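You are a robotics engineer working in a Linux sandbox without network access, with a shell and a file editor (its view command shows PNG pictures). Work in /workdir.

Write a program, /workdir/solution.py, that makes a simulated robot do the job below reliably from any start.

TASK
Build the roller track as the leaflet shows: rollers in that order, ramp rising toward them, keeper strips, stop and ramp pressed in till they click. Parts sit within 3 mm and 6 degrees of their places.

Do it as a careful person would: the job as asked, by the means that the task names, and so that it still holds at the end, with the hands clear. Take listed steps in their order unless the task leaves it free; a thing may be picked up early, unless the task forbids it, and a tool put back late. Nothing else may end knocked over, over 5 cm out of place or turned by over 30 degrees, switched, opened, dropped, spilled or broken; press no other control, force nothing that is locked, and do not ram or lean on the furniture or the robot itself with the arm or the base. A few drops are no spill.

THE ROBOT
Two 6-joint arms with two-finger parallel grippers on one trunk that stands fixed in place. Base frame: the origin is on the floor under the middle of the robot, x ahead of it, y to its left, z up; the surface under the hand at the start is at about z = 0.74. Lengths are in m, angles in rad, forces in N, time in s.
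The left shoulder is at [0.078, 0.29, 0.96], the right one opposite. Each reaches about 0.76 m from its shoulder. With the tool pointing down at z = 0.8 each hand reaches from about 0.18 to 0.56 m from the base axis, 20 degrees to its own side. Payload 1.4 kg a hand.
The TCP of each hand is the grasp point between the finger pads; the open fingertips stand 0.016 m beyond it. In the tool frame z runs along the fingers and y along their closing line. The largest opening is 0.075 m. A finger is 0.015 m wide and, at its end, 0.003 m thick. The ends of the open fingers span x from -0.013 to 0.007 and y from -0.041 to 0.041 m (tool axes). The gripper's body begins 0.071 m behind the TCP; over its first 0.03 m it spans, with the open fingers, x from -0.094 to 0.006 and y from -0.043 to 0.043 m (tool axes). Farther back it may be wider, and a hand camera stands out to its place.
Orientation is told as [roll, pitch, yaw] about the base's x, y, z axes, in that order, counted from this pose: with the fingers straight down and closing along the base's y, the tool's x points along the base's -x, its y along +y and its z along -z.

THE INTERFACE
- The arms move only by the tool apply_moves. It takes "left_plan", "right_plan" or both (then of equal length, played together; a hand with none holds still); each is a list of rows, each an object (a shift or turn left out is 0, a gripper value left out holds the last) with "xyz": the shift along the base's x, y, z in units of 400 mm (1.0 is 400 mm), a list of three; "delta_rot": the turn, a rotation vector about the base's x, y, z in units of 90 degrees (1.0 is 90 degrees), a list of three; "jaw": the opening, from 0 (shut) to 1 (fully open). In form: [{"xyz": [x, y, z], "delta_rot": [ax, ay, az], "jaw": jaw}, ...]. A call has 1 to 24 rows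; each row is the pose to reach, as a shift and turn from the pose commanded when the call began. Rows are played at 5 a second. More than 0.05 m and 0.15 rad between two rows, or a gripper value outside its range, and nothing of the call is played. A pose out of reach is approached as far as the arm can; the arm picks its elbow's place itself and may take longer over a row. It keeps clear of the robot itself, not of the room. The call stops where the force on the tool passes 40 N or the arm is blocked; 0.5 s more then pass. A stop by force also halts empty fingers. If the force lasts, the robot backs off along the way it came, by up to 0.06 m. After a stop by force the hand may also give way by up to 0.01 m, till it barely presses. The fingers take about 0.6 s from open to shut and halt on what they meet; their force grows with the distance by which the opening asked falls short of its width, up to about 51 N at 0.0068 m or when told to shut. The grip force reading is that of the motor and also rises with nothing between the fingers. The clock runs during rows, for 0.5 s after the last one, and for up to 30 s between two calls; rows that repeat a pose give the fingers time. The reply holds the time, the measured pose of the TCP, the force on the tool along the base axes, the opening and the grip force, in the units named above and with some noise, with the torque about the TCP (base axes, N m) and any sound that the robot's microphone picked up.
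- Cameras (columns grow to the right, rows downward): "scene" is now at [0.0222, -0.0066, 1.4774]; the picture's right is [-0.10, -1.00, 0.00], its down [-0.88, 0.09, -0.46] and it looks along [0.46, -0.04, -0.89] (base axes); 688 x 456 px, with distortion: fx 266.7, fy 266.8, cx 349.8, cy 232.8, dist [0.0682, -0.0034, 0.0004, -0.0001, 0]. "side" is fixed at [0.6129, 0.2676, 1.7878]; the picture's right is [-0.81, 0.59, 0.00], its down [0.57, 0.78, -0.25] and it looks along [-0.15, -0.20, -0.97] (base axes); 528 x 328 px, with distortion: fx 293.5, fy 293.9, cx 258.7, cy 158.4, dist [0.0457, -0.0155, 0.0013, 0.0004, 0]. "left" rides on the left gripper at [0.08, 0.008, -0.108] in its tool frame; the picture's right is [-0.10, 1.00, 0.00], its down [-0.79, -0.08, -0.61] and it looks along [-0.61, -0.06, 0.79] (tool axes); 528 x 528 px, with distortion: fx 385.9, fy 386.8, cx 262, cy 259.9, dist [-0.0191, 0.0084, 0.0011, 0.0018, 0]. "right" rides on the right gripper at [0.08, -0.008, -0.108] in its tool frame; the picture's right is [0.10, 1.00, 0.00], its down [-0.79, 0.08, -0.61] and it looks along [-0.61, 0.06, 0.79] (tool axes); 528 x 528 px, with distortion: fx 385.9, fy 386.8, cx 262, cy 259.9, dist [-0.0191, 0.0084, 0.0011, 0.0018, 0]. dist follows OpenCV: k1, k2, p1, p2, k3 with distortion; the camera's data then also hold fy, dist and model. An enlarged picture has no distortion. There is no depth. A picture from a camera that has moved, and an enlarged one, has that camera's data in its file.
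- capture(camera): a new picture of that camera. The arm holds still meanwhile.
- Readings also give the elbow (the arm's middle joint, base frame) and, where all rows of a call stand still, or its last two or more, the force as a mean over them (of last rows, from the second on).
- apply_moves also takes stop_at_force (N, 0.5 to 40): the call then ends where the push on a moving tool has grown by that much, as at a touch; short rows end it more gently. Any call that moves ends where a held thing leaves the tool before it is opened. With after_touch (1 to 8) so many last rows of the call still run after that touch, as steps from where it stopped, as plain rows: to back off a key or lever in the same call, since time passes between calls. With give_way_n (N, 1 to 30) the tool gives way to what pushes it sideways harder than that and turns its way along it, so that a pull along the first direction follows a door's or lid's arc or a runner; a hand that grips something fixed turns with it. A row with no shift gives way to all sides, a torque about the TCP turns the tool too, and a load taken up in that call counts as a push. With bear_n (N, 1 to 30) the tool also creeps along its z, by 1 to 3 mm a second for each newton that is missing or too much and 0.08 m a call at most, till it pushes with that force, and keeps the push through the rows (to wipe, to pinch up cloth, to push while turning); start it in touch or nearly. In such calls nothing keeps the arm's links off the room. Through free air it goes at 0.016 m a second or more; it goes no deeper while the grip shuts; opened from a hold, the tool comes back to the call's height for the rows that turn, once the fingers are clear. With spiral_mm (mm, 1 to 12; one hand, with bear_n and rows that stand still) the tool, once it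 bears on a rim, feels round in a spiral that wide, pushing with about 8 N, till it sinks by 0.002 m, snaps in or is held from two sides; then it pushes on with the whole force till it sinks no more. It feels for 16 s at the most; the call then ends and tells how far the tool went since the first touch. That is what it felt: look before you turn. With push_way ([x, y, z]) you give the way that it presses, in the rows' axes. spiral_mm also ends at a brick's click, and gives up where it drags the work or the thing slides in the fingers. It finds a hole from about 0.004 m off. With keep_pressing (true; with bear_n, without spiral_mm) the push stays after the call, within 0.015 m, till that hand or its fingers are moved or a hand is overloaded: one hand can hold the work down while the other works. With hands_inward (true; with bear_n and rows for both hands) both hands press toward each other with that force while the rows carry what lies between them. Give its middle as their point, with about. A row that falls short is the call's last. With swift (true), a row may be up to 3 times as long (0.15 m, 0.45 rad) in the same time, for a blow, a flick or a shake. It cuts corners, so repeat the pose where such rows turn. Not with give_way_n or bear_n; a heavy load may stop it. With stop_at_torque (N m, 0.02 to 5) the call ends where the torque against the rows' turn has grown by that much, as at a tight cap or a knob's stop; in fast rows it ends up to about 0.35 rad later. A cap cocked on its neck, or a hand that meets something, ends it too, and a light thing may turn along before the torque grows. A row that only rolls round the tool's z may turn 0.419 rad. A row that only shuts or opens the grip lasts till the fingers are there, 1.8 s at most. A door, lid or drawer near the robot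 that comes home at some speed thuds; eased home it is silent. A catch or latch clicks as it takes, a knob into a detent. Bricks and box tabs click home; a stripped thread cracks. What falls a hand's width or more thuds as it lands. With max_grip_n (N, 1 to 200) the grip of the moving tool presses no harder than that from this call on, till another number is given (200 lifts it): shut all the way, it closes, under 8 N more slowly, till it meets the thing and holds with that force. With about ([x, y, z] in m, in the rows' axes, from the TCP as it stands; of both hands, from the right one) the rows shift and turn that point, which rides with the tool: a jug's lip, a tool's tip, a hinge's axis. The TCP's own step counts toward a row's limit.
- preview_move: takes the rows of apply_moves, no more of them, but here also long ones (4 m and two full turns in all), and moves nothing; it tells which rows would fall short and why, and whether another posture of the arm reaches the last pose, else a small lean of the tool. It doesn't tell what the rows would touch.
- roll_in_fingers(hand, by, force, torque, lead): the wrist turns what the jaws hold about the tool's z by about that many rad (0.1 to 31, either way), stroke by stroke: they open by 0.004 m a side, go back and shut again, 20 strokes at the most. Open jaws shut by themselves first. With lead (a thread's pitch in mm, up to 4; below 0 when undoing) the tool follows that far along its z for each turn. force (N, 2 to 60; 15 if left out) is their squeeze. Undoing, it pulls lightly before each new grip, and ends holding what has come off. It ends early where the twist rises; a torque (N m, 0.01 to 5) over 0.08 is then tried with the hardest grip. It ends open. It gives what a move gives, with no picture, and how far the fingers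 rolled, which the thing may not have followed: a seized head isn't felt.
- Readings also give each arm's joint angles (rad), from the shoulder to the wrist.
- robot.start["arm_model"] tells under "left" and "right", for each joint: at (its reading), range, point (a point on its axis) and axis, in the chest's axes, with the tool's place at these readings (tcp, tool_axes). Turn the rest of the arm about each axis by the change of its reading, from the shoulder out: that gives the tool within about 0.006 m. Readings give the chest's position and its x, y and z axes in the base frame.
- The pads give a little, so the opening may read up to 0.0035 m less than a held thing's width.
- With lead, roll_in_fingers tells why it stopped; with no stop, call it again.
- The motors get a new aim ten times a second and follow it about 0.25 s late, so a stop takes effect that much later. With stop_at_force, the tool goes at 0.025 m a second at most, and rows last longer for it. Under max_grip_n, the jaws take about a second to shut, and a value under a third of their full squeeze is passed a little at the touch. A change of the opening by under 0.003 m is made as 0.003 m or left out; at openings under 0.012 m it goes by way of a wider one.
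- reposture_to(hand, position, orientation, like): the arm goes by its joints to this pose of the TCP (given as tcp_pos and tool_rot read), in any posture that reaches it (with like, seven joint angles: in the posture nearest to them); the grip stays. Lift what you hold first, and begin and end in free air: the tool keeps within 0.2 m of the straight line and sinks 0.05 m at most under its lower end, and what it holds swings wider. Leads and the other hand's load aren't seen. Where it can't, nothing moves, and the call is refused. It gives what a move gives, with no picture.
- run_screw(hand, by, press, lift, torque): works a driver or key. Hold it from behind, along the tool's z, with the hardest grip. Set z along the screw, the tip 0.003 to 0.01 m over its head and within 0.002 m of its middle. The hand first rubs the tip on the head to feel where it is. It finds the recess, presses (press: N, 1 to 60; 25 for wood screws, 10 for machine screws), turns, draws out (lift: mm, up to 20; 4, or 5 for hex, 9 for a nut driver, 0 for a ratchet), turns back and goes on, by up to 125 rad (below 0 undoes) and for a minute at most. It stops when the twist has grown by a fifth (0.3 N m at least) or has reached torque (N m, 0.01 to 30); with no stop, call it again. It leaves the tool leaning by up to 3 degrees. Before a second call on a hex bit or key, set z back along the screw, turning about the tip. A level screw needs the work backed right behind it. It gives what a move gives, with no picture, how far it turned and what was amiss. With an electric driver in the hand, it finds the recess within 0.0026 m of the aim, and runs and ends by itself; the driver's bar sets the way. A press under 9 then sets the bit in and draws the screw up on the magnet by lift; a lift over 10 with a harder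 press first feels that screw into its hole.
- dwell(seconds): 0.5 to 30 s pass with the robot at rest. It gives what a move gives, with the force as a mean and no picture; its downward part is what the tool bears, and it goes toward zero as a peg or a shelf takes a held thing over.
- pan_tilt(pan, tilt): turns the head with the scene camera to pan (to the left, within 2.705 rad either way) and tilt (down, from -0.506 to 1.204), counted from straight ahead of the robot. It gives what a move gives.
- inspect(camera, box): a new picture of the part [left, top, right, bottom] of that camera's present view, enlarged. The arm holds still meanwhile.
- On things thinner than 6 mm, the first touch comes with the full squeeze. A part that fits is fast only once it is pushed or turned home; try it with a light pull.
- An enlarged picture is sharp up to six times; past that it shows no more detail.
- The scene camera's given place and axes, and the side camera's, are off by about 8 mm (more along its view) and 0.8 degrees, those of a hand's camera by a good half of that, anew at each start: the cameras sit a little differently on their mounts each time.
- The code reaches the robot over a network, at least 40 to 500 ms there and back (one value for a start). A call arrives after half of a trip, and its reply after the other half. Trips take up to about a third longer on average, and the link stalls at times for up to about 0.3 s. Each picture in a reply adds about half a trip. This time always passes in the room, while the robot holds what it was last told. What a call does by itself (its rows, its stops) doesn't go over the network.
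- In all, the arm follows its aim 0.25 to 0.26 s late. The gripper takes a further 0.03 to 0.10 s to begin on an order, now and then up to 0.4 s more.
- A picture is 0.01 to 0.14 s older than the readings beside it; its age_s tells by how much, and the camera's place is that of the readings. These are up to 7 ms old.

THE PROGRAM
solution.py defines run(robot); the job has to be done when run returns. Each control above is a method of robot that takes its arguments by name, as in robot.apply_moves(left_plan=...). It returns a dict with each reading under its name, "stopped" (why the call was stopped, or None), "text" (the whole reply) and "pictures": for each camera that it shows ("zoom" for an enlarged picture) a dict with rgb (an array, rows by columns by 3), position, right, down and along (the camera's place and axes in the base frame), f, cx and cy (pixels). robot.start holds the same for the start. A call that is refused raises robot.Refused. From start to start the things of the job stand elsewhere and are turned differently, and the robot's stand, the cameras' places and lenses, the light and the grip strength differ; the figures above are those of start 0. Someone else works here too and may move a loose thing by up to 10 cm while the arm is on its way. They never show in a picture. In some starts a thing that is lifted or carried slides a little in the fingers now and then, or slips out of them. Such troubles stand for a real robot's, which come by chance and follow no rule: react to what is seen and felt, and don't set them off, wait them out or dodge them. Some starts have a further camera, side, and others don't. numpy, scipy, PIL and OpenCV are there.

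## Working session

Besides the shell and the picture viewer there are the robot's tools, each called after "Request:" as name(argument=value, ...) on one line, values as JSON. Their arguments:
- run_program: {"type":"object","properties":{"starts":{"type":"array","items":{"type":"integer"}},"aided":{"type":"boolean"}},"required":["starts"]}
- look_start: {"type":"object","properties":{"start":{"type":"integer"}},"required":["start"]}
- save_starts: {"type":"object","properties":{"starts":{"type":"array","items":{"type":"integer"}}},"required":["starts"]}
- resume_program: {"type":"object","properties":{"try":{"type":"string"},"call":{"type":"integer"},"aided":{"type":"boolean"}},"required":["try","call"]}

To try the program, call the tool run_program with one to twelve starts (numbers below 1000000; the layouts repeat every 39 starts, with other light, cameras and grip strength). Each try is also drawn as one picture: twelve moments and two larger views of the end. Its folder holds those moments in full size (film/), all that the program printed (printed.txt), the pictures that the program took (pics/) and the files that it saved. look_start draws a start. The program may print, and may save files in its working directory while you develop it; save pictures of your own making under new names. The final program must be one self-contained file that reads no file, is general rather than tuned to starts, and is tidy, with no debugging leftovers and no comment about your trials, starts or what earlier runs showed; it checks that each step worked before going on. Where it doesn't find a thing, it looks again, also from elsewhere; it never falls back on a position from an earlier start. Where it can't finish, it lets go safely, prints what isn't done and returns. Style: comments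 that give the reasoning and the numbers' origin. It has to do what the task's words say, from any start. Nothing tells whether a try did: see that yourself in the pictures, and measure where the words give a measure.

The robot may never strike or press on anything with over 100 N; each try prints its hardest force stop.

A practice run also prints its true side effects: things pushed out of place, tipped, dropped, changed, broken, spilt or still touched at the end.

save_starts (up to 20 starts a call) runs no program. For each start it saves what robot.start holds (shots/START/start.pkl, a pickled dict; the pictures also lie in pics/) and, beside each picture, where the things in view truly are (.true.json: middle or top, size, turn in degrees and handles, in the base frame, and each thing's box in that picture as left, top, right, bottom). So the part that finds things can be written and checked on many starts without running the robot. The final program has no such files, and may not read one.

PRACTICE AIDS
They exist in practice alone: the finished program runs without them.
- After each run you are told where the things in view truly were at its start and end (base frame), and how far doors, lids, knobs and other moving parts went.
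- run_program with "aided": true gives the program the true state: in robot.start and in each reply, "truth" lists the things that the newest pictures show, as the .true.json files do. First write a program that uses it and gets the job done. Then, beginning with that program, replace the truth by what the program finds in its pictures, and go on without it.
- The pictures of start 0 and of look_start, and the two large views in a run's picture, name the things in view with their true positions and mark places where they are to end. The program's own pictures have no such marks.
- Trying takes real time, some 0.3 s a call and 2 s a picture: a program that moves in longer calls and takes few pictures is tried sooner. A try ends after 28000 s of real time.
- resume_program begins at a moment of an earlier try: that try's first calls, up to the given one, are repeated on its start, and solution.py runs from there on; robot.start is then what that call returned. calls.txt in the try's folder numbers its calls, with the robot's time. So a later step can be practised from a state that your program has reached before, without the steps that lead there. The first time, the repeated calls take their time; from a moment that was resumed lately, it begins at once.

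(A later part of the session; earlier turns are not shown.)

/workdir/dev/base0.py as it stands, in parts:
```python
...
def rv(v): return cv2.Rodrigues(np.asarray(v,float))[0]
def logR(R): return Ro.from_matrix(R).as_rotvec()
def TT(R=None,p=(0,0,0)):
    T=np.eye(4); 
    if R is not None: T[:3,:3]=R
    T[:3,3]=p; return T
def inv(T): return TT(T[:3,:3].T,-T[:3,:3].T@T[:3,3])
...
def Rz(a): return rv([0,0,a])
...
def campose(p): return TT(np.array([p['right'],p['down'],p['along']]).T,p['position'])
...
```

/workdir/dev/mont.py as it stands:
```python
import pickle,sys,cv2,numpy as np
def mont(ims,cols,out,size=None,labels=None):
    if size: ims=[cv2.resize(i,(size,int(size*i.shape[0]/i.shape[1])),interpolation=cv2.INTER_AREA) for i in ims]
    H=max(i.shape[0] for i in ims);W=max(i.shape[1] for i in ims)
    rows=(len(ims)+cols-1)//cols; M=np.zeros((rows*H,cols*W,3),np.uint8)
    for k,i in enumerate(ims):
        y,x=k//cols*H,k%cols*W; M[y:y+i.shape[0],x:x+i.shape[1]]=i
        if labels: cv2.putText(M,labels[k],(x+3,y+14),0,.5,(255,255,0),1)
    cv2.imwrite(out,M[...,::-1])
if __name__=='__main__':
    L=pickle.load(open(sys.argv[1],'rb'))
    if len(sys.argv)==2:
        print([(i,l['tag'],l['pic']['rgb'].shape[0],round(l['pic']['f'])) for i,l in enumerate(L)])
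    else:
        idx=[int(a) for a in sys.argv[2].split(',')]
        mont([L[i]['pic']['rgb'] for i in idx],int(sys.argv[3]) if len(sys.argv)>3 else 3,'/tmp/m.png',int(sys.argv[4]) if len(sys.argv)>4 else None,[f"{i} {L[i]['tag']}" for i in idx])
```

View /tmp/m.png

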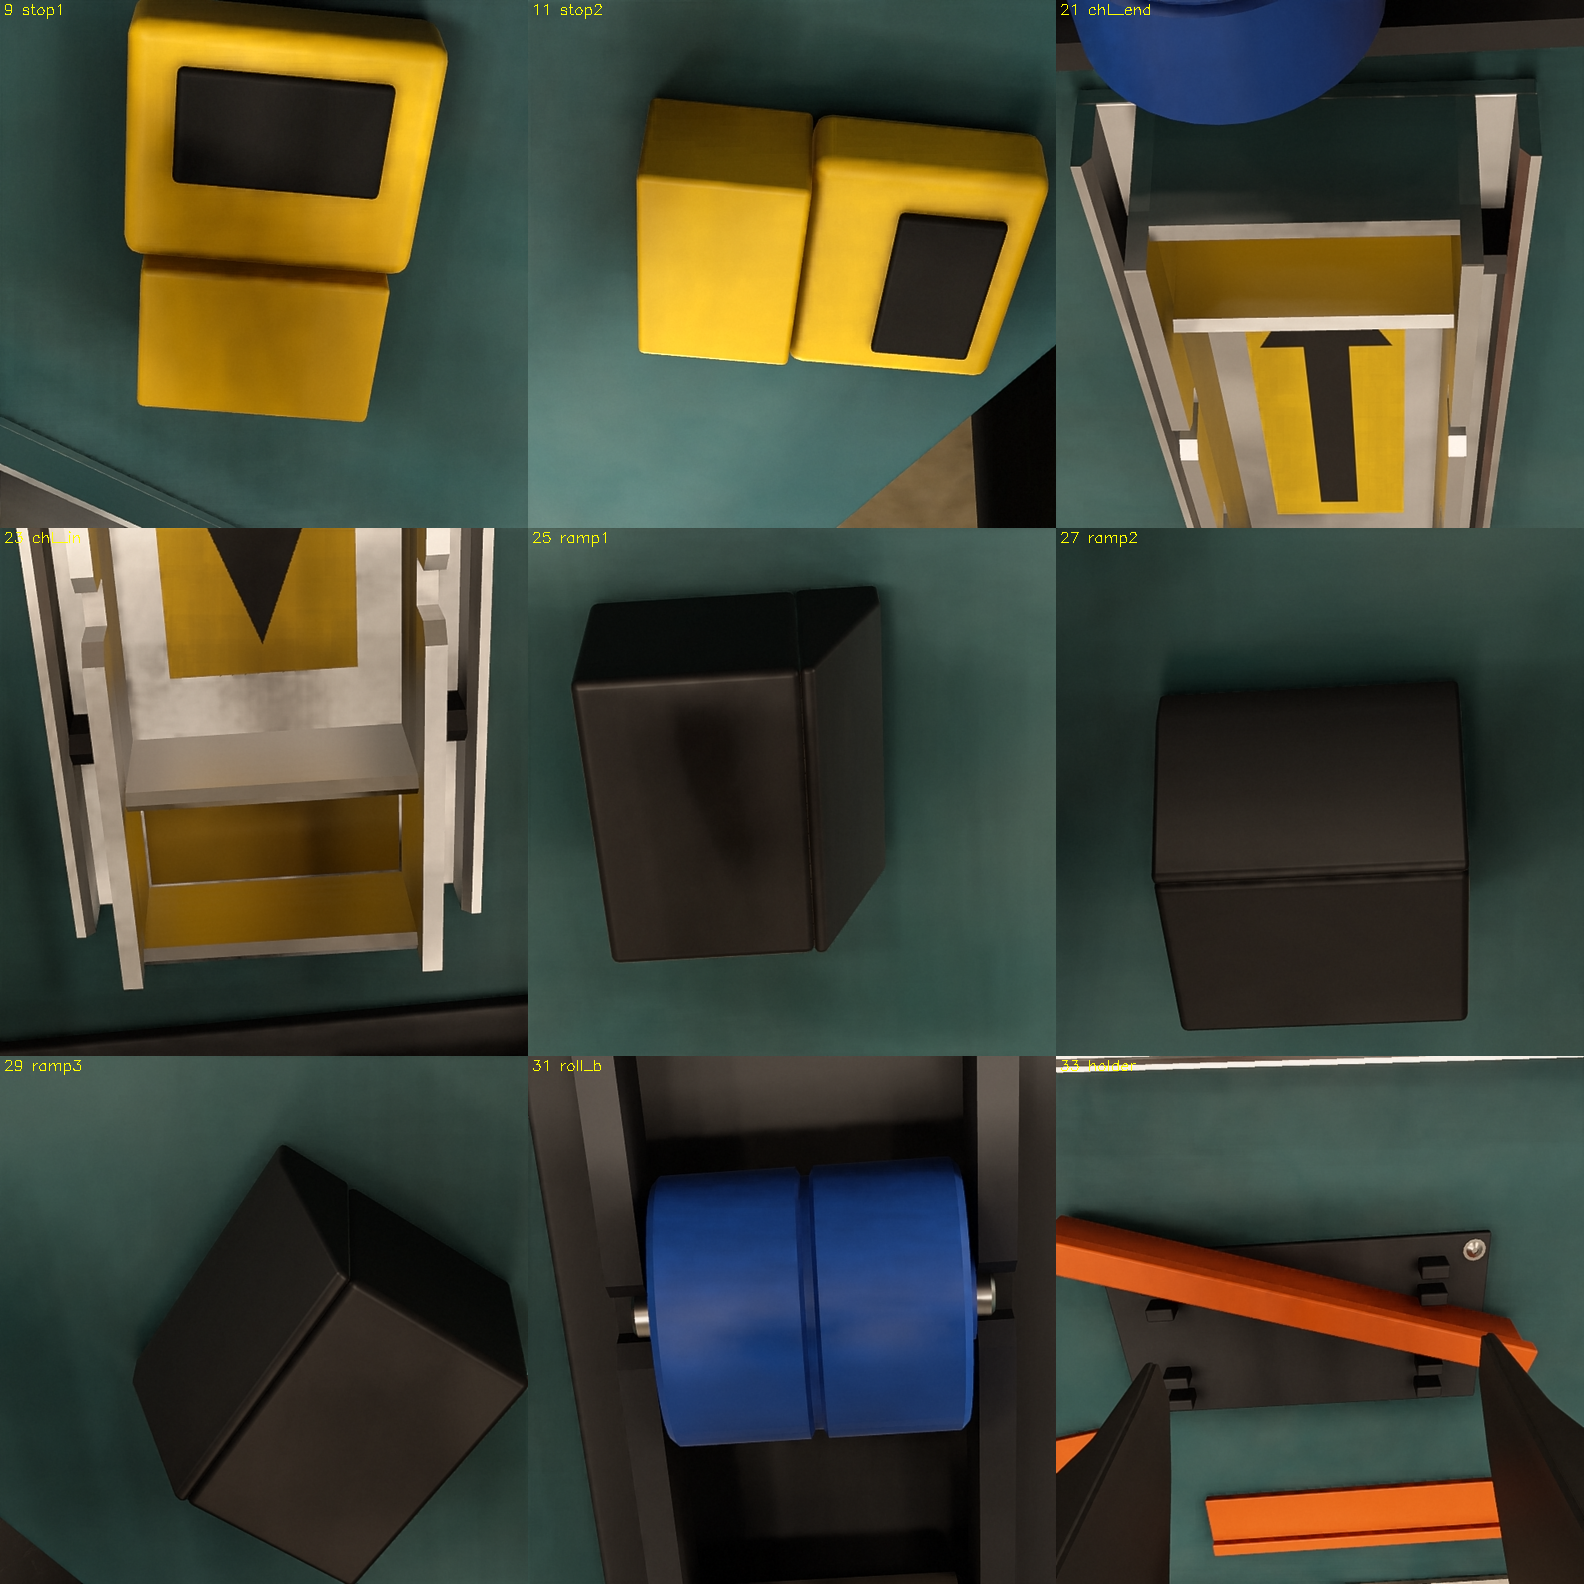

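```bash
cd /workdir; python3 - <<'E'
import sys; sys.path.insert(0,'dev')
from mont import *
S=[pickle.load(open(f'shots/{s}/start.pkl','rb')) for s in range(39)]
idx=list(range(1,39,2))+[2]
mont([S[s]['pictures']['left']['rgb'] for s in idx],5,'/tmp/m.png',320,[str(s) for s in idx])
print([s for s in range(39) if 'side' not in S[s]['pictures']])
print(sorted(set((S[s]['pictures']['scene']['rgb'].shape,round(S[s]['pictures']['scene']['f'])) for s in range(39))))
print(set((S[s]['pictures'][h]['rgb'].shape,S[s]['pictures'][h]['f']) for s in range(39) for h in ('left','right')))
E
```

```text
[]
[((456, 688, 3), 255), ((456, 688, 3), 256), ((456, 688, 3), 261), ((456, 688, 3), 265), ((456, 688, 3), 267), ((456, 688, 3), 270), ((456, 688, 3), 271), ((456, 688, 3), 276), ((456, 688, 3), 280), ((456, 688, 3), 282), ((456, 688, 3), 285), ((456, 688, 3), 288), ((456, 688, 3), 293), ((456, 688, 3), 306), ((456, 688, 3), 307), ((456, 688, 3), 309), ((456, 688, 3), 310), ((456, 688, 3), 314), ((456, 688, 3), 322), ((456, 688, 3), 325), ((456, 688, 3), 330), ((456, 688, 3), 331), ((456, 688, 3), 332), ((456, 688, 3), 335), ((456, 688, 3), 337), ((456, 688, 3), 343), ((456, 688, 3), 345), ((456, 688, 3), 346), ((456, 688, 3), 347), ((456, 688, 3), 350), ((456, 688, 3), 352), ((456, 688, 3), 355), ((456, 688, 3), 356)]
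{((528, 528, 3), 385.9)}
```

View /tmp/m.png

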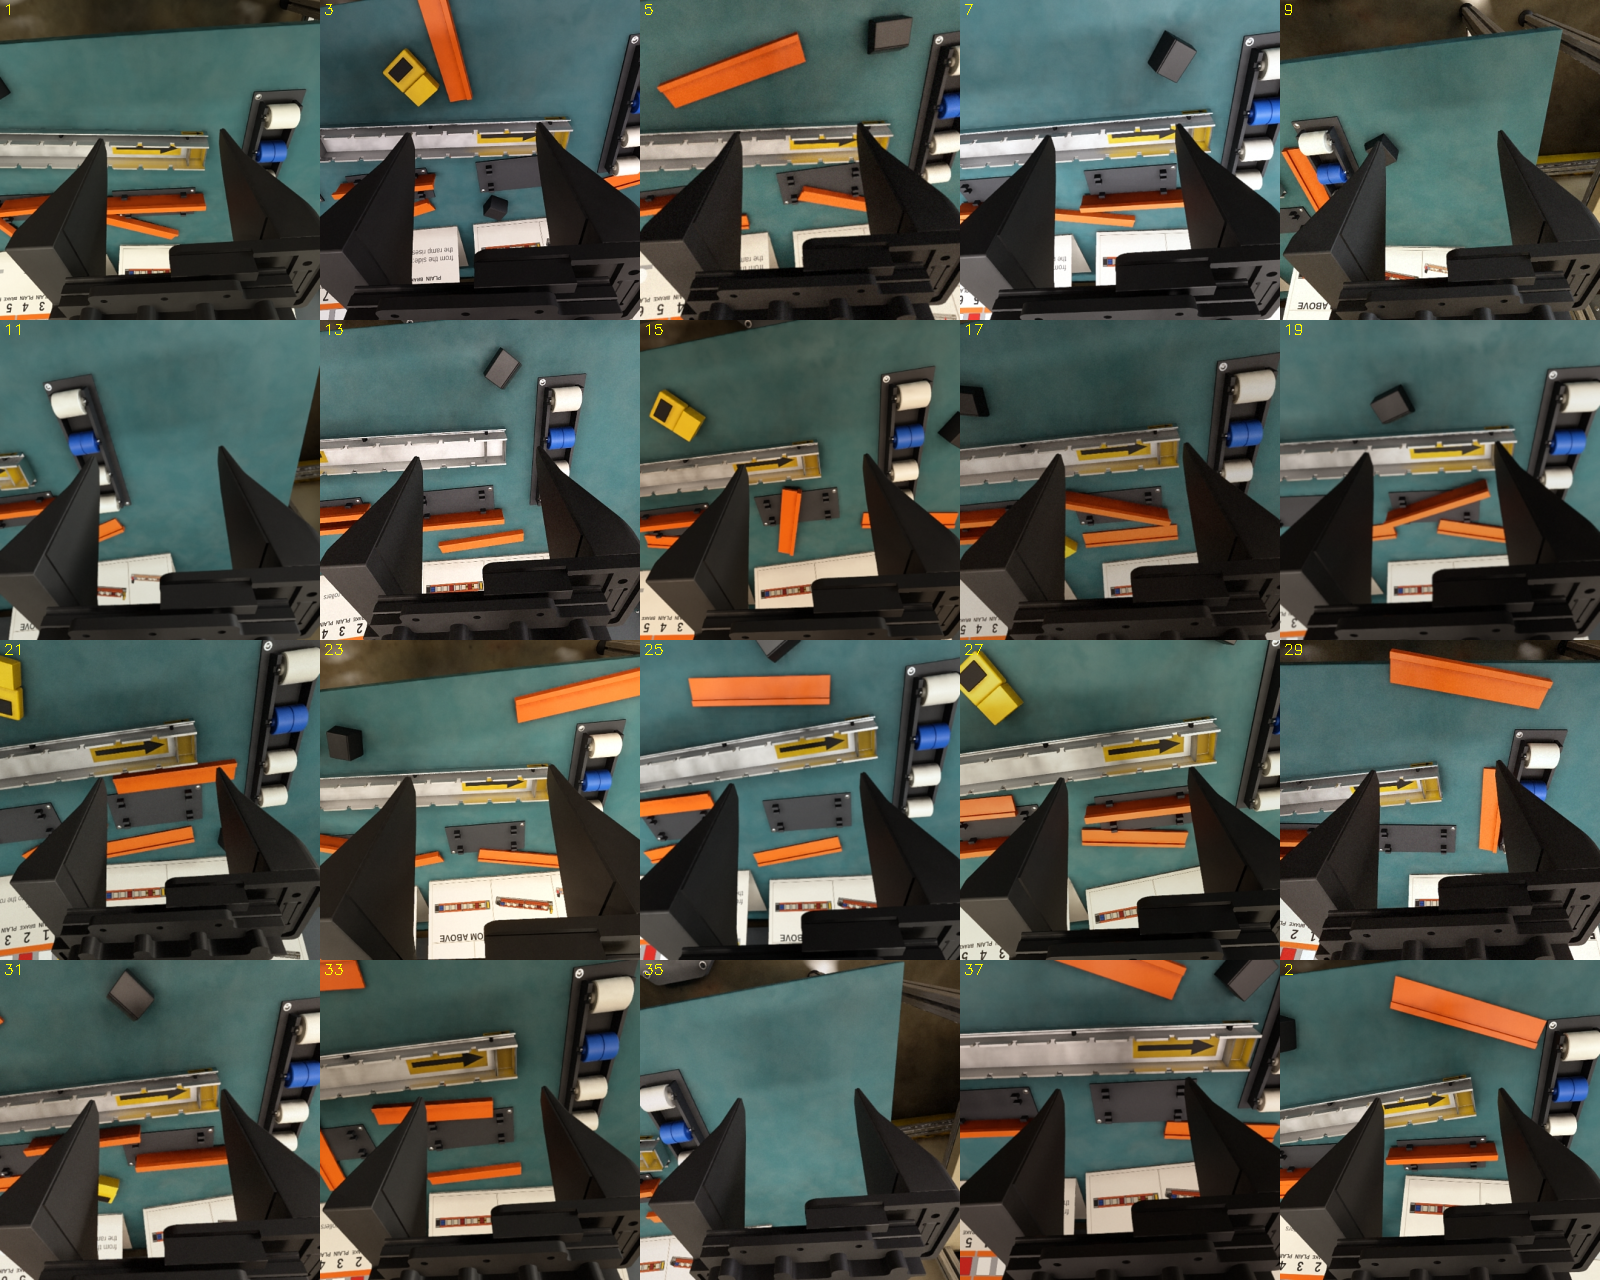

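```bash
cd /workdir; cat > dev/ef.py <<'E'
exec(open('/workdir/dev/base0.py').read())
from scipy.optimize import least_squares
from scipy.spatial import ConvexHull
def project(p,Pc):
    x=Pc[...,0]/Pc[...,2]; y=Pc[...,1]/Pc[...,2]
    if 'dist' in p and p['dist'] is not None:
        k1,k2,p1,p2,k3=p['dist']; r=x*x+y*y; d=1+r*(k1+r*(k2+r*k3))
        x,y=x*d+2*p1*x*y+p2*(r+2*x*x), y*d+p1*(r+2*y*y)+2*p2*x*y
    return np.stack([p['f']*x+p['cx'],p.get('fy',p['f'])*y+p['cy']],-1)
def app(T,P): return P@T[:3,:3].T+T[:3,3]
def box(x0,x1,y0,y1,z0,z1): return np.array([[x,y,z] for x in(x0,x1) for y in (y0,y1) for z in (z0,z1)])
def prism(xz,y0,y1): return np.array([[x,y,z] for x,z in xz for y in (y0,y1)])
def planes(V):
    E=ConvexHull(V).equations; _,i=np.unique(np.round(E,6)+0.,axis=0,return_index=True); return E[i]
def hidden(P,c,solids,eps=1.5e-4):
    h=np.zeros(len(P),bool); D=c-P
    for E in solids:
        a=P@E[:,:3].T+E[:,3]+eps; b=D@E[:,:3].T
        with np.errstate(divide='ignore',invalid='ignore'): t=-a/b
        t0=np.where(b<0,t,0).max(1); t1=np.where(b>0,t,1).min(1)
        h|=(np.maximum(t0,0)<np.minimum(t1,1))&~((b==0)&(a>0)).any(1)
    return h
def draw(p,T,edges,solids,scale=1,gam=1.):
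    im=cv2.resize((255*(p['rgb']/255.)**gam).astype(np.uint8),None,fx=scale,fy=scale,interpolation=cv2.INTER_CUBIC); c=inv(T)[:3,3]
    for a,b in edges:
        a=np.array(a);b=np.array(b);n=int(max(3,min(600,np.linalg.norm(a-b)/np.linalg.norm((a+b)/2-c)*p['f']*scale/5))); P=a+(b-a)*((np.arange(n)+.5)/n)[:,None]
        P=P[~hidden(P,c,solids)]; Pc=app(T,P); Pc=Pc[Pc[:,2]>.01]
        for u in project(p,Pc):
            u=(u+.5)*scale-.5
            if abs(u).max()<3000: cv2.circle(im,(int(round(u[0]*8)),int(round(u[1]*8))),6,(255,0,255),-1,cv2.LINE_AA,3)
    return im
def se3(v): return TT(rv(v[3:]),v[:3])
def snap(p,T,edges,solids,r,step=6):
    """returns edge index, t, target px, normal"""
    c=inv(T)[:3,3]; E=np.array(edges); I=[];Tt=[]
    for i,(a,b) in enumerate(E):
        n=int(max(2,min(400,np.linalg.norm(a-b)/np.linalg.norm((a+b)/2-c)*p['f']/step))); I+=[i]*n; Tt+=list((np.arange(n)+1)/(n+1))
    I=np.array(I);Tt=np.array(Tt); D=E[I,1]-E[I,0]; P=E[I,0]+D*Tt[:,None]
    Pc=app(T,P); ok=Pc[:,2]>.02; u=project(p,Pc); H,W=p['rgb'].shape[:2]
    ok&=(u[:,0]>r)&(u[:,0]<W-r)&(u[:,1]>r)&(u[:,1]<H-r)
    I,Tt,D,P,u=I[ok],Tt[ok],D[ok],P[ok],u[ok]; ok=~hidden(P,c,solids); I,Tt,D,P,u=I[ok],Tt[ok],D[ok],P[ok],u[ok]
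    t=project(p,app(T,P+D*1e-3))-u; t/=np.linalg.norm(t,axis=1)[:,None]; n=np.c_[-t[:,1],t[:,0]]
    im=cv2.GaussianBlur(np.sqrt(p['rgb'].astype(np.float32)+5),(0,0),.7); s=np.arange(-r-1,r+1.01,.5); pr=0
    for k in(-2,-1,0,1,2):
        m=(u[:,None]+n[:,None]*s[None,:,None]+t[:,None]*k).astype(np.float32); pr=pr+cv2.remap(im,m[...,0],m[...,1],cv2.INTER_LINEAR)/5
    g=np.linalg.norm(pr[:,2:]-pr[:,:-2],axis=2); s=s[1:-1]
    pk=(g[:,1:-1]>=g[:,2:])&(g[:,1:-1]>g[:,:-2])&(g[:,1:-1]>.25); sc=np.where(pk,np.minimum(g[:,1:-1],1.)*np.exp(-(s[1:-1]/(.6*r))**2),0)
    j=sc.argmax(1)+1; ok=sc.max(1)>0; a=np.arange(len(j)); g0,g1,g2=g[a,j-1],g[a,j],g[a,j+1]
    off=s[j]+.25*(g0-g2)/np.minimum(g0-2*g1+g2,-1e-6)
    return I[ok],Tt[ok],(u+n*off[:,None])[ok],n[ok]
def bundle(pics,Ts,model,par,free,radii=(6,4,3,2)):
    par=dict(par)
    for r in radii:
        e,s=model(par); s=[planes(v) for v in s]; M=[snap(p,T,e,s,r) for p,T in zip(pics,Ts)]
        def res(x):
            q=dict(par); q.update({k:par[k]+x[i]*1e-3 for i,k in enumerate(free)}); E=np.array(model(q)[0]); o=[]
            for j,(p,T,(I,t,u,n)) in enumerate(zip(pics,Ts,M)):
                P=E[I,0]+(E[I,1]-E[I,0])*t[:,None]; d=x[len(free)+6*j:][:6]*np.array([1e-3]*3+[5e-3]*3)
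                o.append(((project(p,app(se3(d)@T,P))-u)*n).sum(1))
            return np.concatenate(o+[x*.05])
        z=least_squares(res,np.zeros(len(free)+6*len(pics)),loss='cauchy',f_scale=r/4,max_nfev=12); x=z.x
        par.update({k:par[k]+x[i]*1e-3 for i,k in enumerate(free)})
        Ts=[se3(x[len(free)+6*j:][:6]*np.array([1e-3]*3+[5e-3]*3))@T for j,T in enumerate(Ts)]
    print('med res',np.median(abs(z.fun)),len(z.fun))
    return par,Ts
def pnp(p,P,u,T0):
    def res(x): return np.r_[(project(p,app(se3(x)@T0,np.array(P,float)))-np.array(u)).ravel(),x*[20,20,20,5,5,5]]
    z=least_squares(res,np.zeros(6)); print('pnp',np.round(z.fun[:-6],1)); return se3(z.x)@T0
def loadpic(f):
    import json; p=json.load(open(f+'.json')); p['rgb']=cv2.imread(f+'.png')[...,::-1].copy(); return p
def chan(q):
    g=lambda k:q[k]; L=.24; W=.034; H=.032; S=[];E=[]
    S.append(box(-L,L,-W,W,0,q['zb']))
    nx=[q['n0']+q['pitch']*(i-3.5) for i in range(8)]
    prof=[(-L,H)]
    for x in nx: prof+=[(x-q['nc'],H),(x-q['nw'],q['zc']),(x-q['nw'],q['zn']),(x+q['nw'],q['zn']),(x+q['nw'],q['zc']),(x+q['nc'],H)]
    prof.append((L,H))
    for s in(1,-1):
        S.append(box(-L,L,s*q['yl'],s*W,0,q['zl'])); S.append(box(-L,L,s*q['yi'],s*q['yo'],0,q['zn']))
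        for i in range(9):
            a=[(-L,0),(-L,H)] if i==0 else [(nx[i-1]+q['nw'],0),(nx[i-1]+q['nw'],q['zc']),(nx[i-1]+q['nc'],H)]
            b=[(L,0),(L,H)] if i==8 else [(nx[i]-q['nw'],0),(nx[i]-q['nw'],q['zc']),(nx[i]-q['nc'],H)]
            S.append(prism(a+b,s*q['yi'],s*q['yo']))
        for y in(q['yi'],q['yo']):
            E+=[((a[0],s*y,a[1]),(b[0],s*y,b[1])) for a,b in zip(prof,prof[1:])]
            E.append(((-L,s*y,q['zb']),(L,s*y,q['zb'])))
        E+=[((x,s*q['yi'],z),(x,s*q['yo'],z)) for x,z in prof]
        for y,z in((q['yl'],q['zl']),(W,q['zl']),(W,0),(q['yl'],q['zb'])): E.append(((-L,s*y,z),(L,s*y,z)))
        for x in(-L,L):
            pts=[(W,0),(W,q['zl']),(q['yl'],q['zl']),(q['yl'],q['zb']),(q['yo'],q['zb']),(q['yo'],H)]
            E+=[((x,s*a[0],a[1]),(x,s*b[0],b[1])) for a,b in zip(pts,pts[1:])]
            E.append(((x,s*q['yi'],H),(x,s*q['yi'],q['zw'])))
    for x in(-L,L): E.append(((x,-W,0),(x,W,0)))
    for x0,x1 in((-L,q['s0']),(q['s1'],q['s2']),(q['r2'],q['r1']),(q['r0'],L)):
        S.append(box(x0,x1,-q['yi'],q['yi'],0,q['zw']))
        for x in(x0,x1):
            E.append(((x,-q['yi'],q['zw']),(x,q['yi'],q['zw'])))
            if abs(x)<L: E.append(((x,-q['yi'],q['zb']),(x,q['yi'],q['zb'])))
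        for s in(1,-1): E.append(((x0,s*q['yi'],q['zw']),(x1,s*q['yi'],q['zw'])))
    a0,a1,ay=q['a0'],q['a1'],q['ay']; z=q['zb']+.0002
    E+=[((a0,-ay,z),(a0,ay,z)),((a1,-ay,z),(a1,ay,z)),((a0,ay,z),(a1,ay,z)),((a0,-ay,z),(a1,-ay,z))]
    return E,S
CP=dict(zb=.003,yl=.032,zl=.016,yi=.022,yo=.0255,n0=-.004,pitch=.05,nc=.006,nw=.0033,zc=.029,zn=.022,zw=.026,s0=-.2375,s1=-.215,s2=-.2125,r2=.205,r1=.2075,r0=.2375,a0=-.2,a1=-.08,ay=.015)
E
cat > dev/t.py <<'E'
exec(open('dev/ef.py').read()); from mont import mont
L=pickle.load(open('runs/004_start0/log.pkl','rb'))
Tc=TT(Rz(np.radians(-92)),[.367,.03,.74])
Z=[loadpic(f'runs/003_start0/pics/00{i}_zoom') for i in (6,7)]
e,s=chan(CP); s=[planes(v) for v in s]
T=pnp(Z[0],[(-.24,.0255,.032),(-.24,-.0255,.032),(-.24,-.034,.016)],[(100,170),(71,280),(77,319)],inv(campose(Z[0]))@Tc)
T2=pnp(Z[1],[(.24,.0255,.032),(.24,-.0255,.032),(.24,-.034,.016)],[(603,201),(619,314),(613,352)],inv(campose(Z[1]))@Tc)
mont([draw(Z[0],T,e,s,2),draw(Z[1],T2,e,s,2)],1,'/tmp/m.png')
E
PYTHONPATH=dev python3 dev/t.py
```

```text
Traceback (most recent call last):
  File "/workdir/dev/t.py", line 1, in <module>
    exec(open('dev/ef.py').read()); from mont import mont
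    ~~~~^^^^^^^^^^^^^^^^^^^^^^^^^^
  File "<string>", line 1, in <module>
  File "<string>", line 1, in <module>
ModuleNotFoundError: No module named 'cv2'
```

View /tmp/m.png

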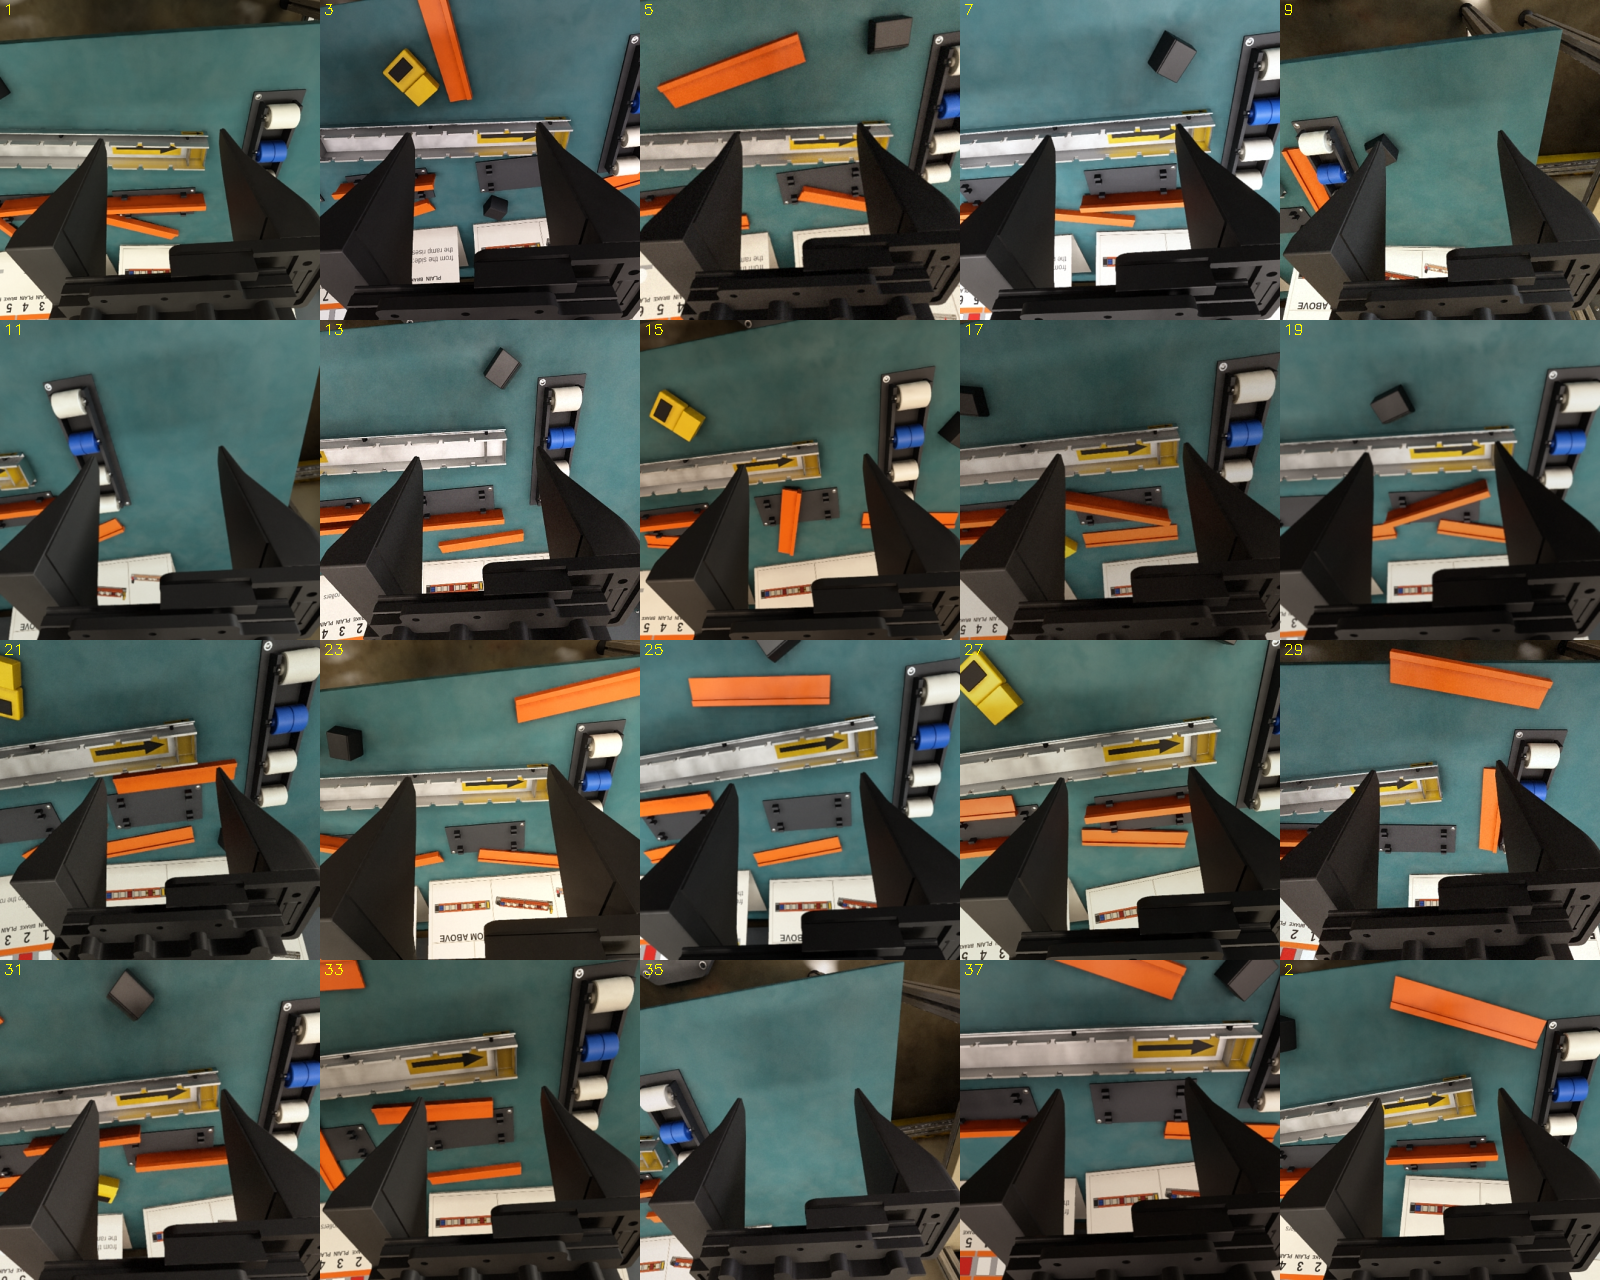

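```bash
cd /workdir; rm /tmp/m.png; python3 dev/t.py
```

```text
pnp [ 0.  -0.2  0.   0.7 -0.1 -0.5]
pnp [-0.  -0.1 -0.1  0.5  0.1 -0.3]
```

View /tmp/m.png

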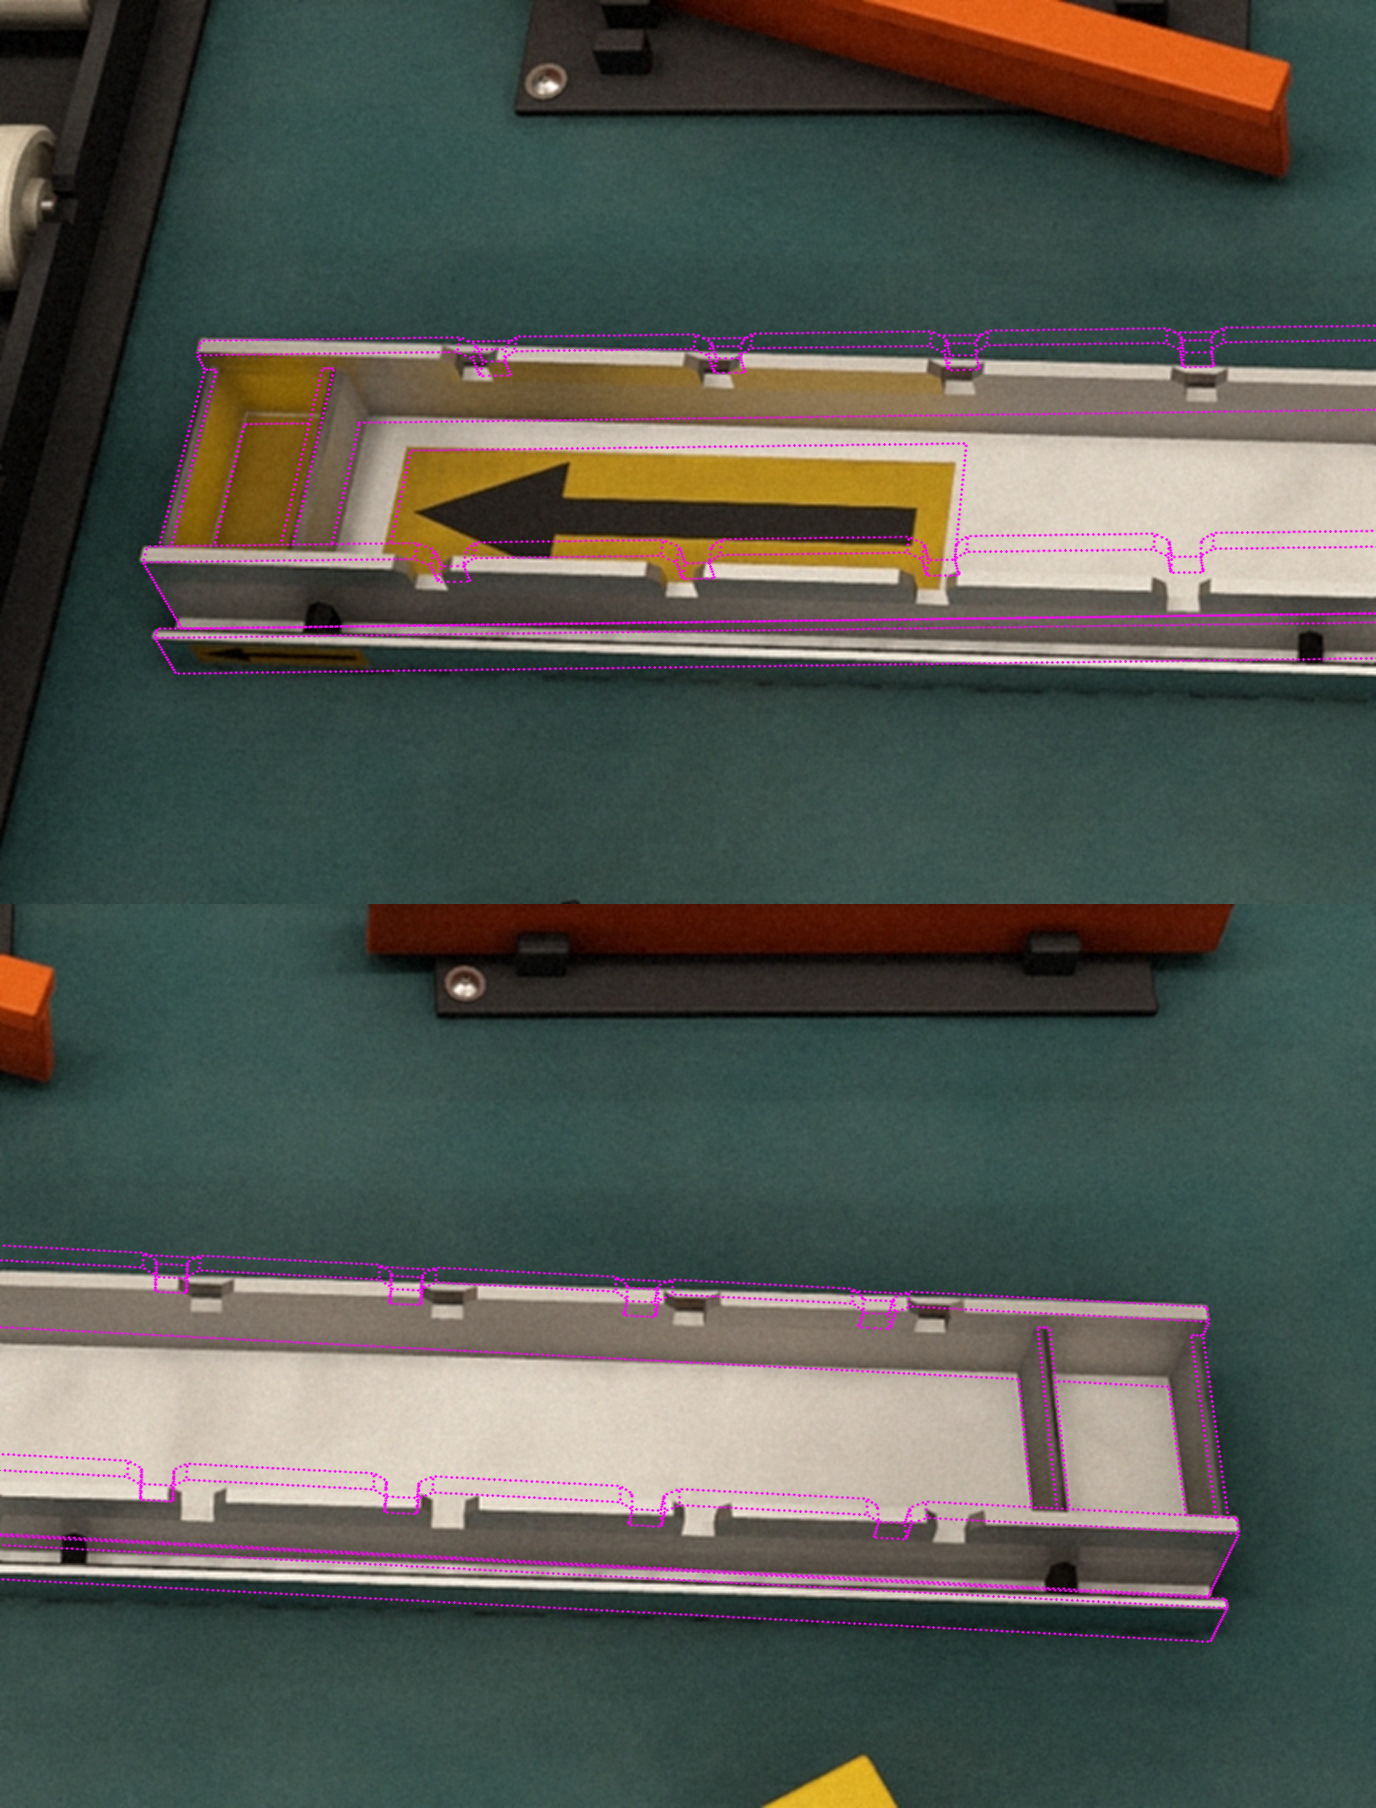

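```bash
cd /workdir; cat > dev/t.py <<'E'
exec(open('dev/ef.py').read()); from mont import mont
L=pickle.load(open('runs/004_start0/log.pkl','rb'))
Tc=TT(Rz(np.radians(-92)),[.367,.03,.74])
Z=[loadpic(f'runs/003_start0/pics/00{i}_zoom') for i in (6,7)]
CP.update(n0=0,pitch=.052)
yo,yi,zl,zw,H,zn=.0255,.022,.016,.026,.032,.022
Ts=[pnp(Z[0],[(-.24,yo,H),(-.24,-yo,H),(-.24,-.034,.016),(-.026,-yo,zn),(-.026,yi,zn)],[(100,170),(71,280),(77,319),(591,305),(600,200)],inv(campose(Z[0]))@Tc),
pnp(Z[1],[(.24,yo,H),(.24,-yo,H),(.24,-.034,.016),(.026,-yo,zn),(.026,yi,zn)],[(603,201),(619,314),(613,352),(99,308),(103,203)],inv(campose(Z[1]))@Tc)]
C={2:[((.24,-yo,H),(103,144)),((.24,yo,H),(107,328)),((.24,-.034,zl),(113,74)),((.182,-yo,zn),(358,150)),((.182,yi,zn),(326,314))],
0:[((.24,.034,0),(87,49)),((.24,.034,zl),(73,124)),((.24,yo,H),(123,239)),((.24,-yo,H),(490,277)),((.24,yi,zw),(150,197)),((.24,-yi,zw),(467,230)),((.205,yi,zw),(143,333)),((.205,-yi,zw),(422,362))],
5:[((.24,-.034,zl),(11,113)),((.24,-.034,0),(20,67)),((.24,-yo,H),(20,208)),((.24,yo,H),(33,310)),((.182,-yo,zn),(271,189)),((.13,-yo,zn),(496,207))],
7:[((.24,-yo,H),(68,435)),((.24,yo,H),(394,456)),((.24,-.034,zl),(20,372)),((.24,.034,zl),(430,402)),((.188,yi,H),(434,133)),((.188,-yi,H),(103,102))],
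21:[((-.24,-.034,0),(22,89)),((-.24,.034,0),(479,80)),((-.24,-.034,zl),(15,166)),((-.24,.034,zl),(486,155)),((-.24,-yo,H),(68,271)),((-.24,yo,H),(428,264))],
23:[((-.24,yo,H),(124,461)),((-.24,-yo,H),(442,442)),((-.24,.034,zl),(77,409)),((-.24,-.034,zl),(481,384)),((-.188,yo,H),(82,139)),((-.188,-yo,H),(447,116))]}
P=list(Z)
for i,c in C.items():
    p=L[i]['pic']; P.append(p); Ts.append(pnp(p,[a for a,b in c],[b for a,b in c],inv(campose(p))@Tc))
par,Ts=bundle(P,Ts,chan,CP,list(CP),(10,8,6,4,3,2))
print({k:round(v*1e3,2) for k,v in par.items()})
for p,T in zip(P,Ts):
    D=(Tc@inv(T))@inv(campose(p)); print((Tc@inv(T))[:3,3]-p['position'],np.degrees(logR(D[:3,:3])))
pickle.dump((par,Ts),open('dev/ch.pkl','wb'))
e,s=chan(par); s=[planes(v) for v in s]
mont([draw(p,T,e,s,1) for p,T in list(zip(P,Ts))[2:]],3,'/tmp/m.png')
E
python3 dev/t.py
```

```text
pnp [ 1.2 -0.3 -0.1  1.8 -1.1 -1.3  0.4 -0.3 -0.4  0.1]
pnp [-0.5  0.2  0.   1.1  0.6 -1.3 -0.4 -0.1  0.3  0. ]
pnp [-0.3 -1.6 -0.1 -0.5 -0.7  2.3  1.6  0.1 -0.5 -0.5]
pnp [ 0.1 -3.2 -0.1  8.2 -2.6 -6.9  2.2 -3.7  0.8  2.2  0.1  4.7  0.5 -1.2 -1.  -0.2]
pnp [ 4.1  8.3  3.7 -3.4 -9.5 -2.7 -0.3  0.2  4.  -1.1 -1.9 -1.6]
pnp [-2.5 -2.6  0.3 -2.1 -0.8  2.1  2.   0.8 -0.2  0.2  1.1  1.4]
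pnp [ 1.2 -3.4 -0.7 -5.   0.   7.7 -1.2  9.  -1.8 -4.3  2.4 -3.9]
pnp [-1.7 -2.9  0.9 -3.3  1.1  2.  -0.7  2.4 -1.7  1.2  2.   0.6]
med res 0.15740172067652242 8566
{'zb': np.float64(2.93), 'yl': np.float64(32.39), 'zl': np.float64(13.93), 'yi': np.float64(21.91), 'yo': np.float64(25.0), 'n0': np.float64(-0.04), 'pitch': np.float64(52.0), 'nc': np.float64(6.04), 'nw': np.float64(3.39), 'zc': np.float64(29.1), 'zn': np.float64(21.92), 'zw': np.float64(24.24), 's0': np.float64(-236.88), 's1': np.float64(-213.07), 's2': np.float64(-213.07), 'r2': np.float64(203.96), 'r1': np.float64(207.0), 'r0': np.float64(236.94), 'a0': np.float64(-199.95), 'a1': np.float64(-80.39), 'ay': np.float64(14.9)}
[-0.     -0.0059  0.0085] [-0.2338 -0.3316 -0.3003]
[ 0.001  -0.0024  0.0105] [-0.4744 -0.2079 -0.415 ]
[ 0.0037 -0.0028 -0.007 ] [-0.144  -1.2938  0.1102]
[-0.0003  0.0073  0.0003] [-0.6717 -1.4724  0.3316]
[ 0.0053 -0.0027 -0.0032] [-0.0101 -1.3057  0.0555]
[-0.0059 -0.0051 -0.0057] [-0.4317 -1.6042  0.4361]
[-0.0009 -0.0004 -0.0035] [-0.8343  3.2546  1.9677]
[ 0.0103  0.0029 -0.0018] [-0.0535  2.6719  2.157 ]
```

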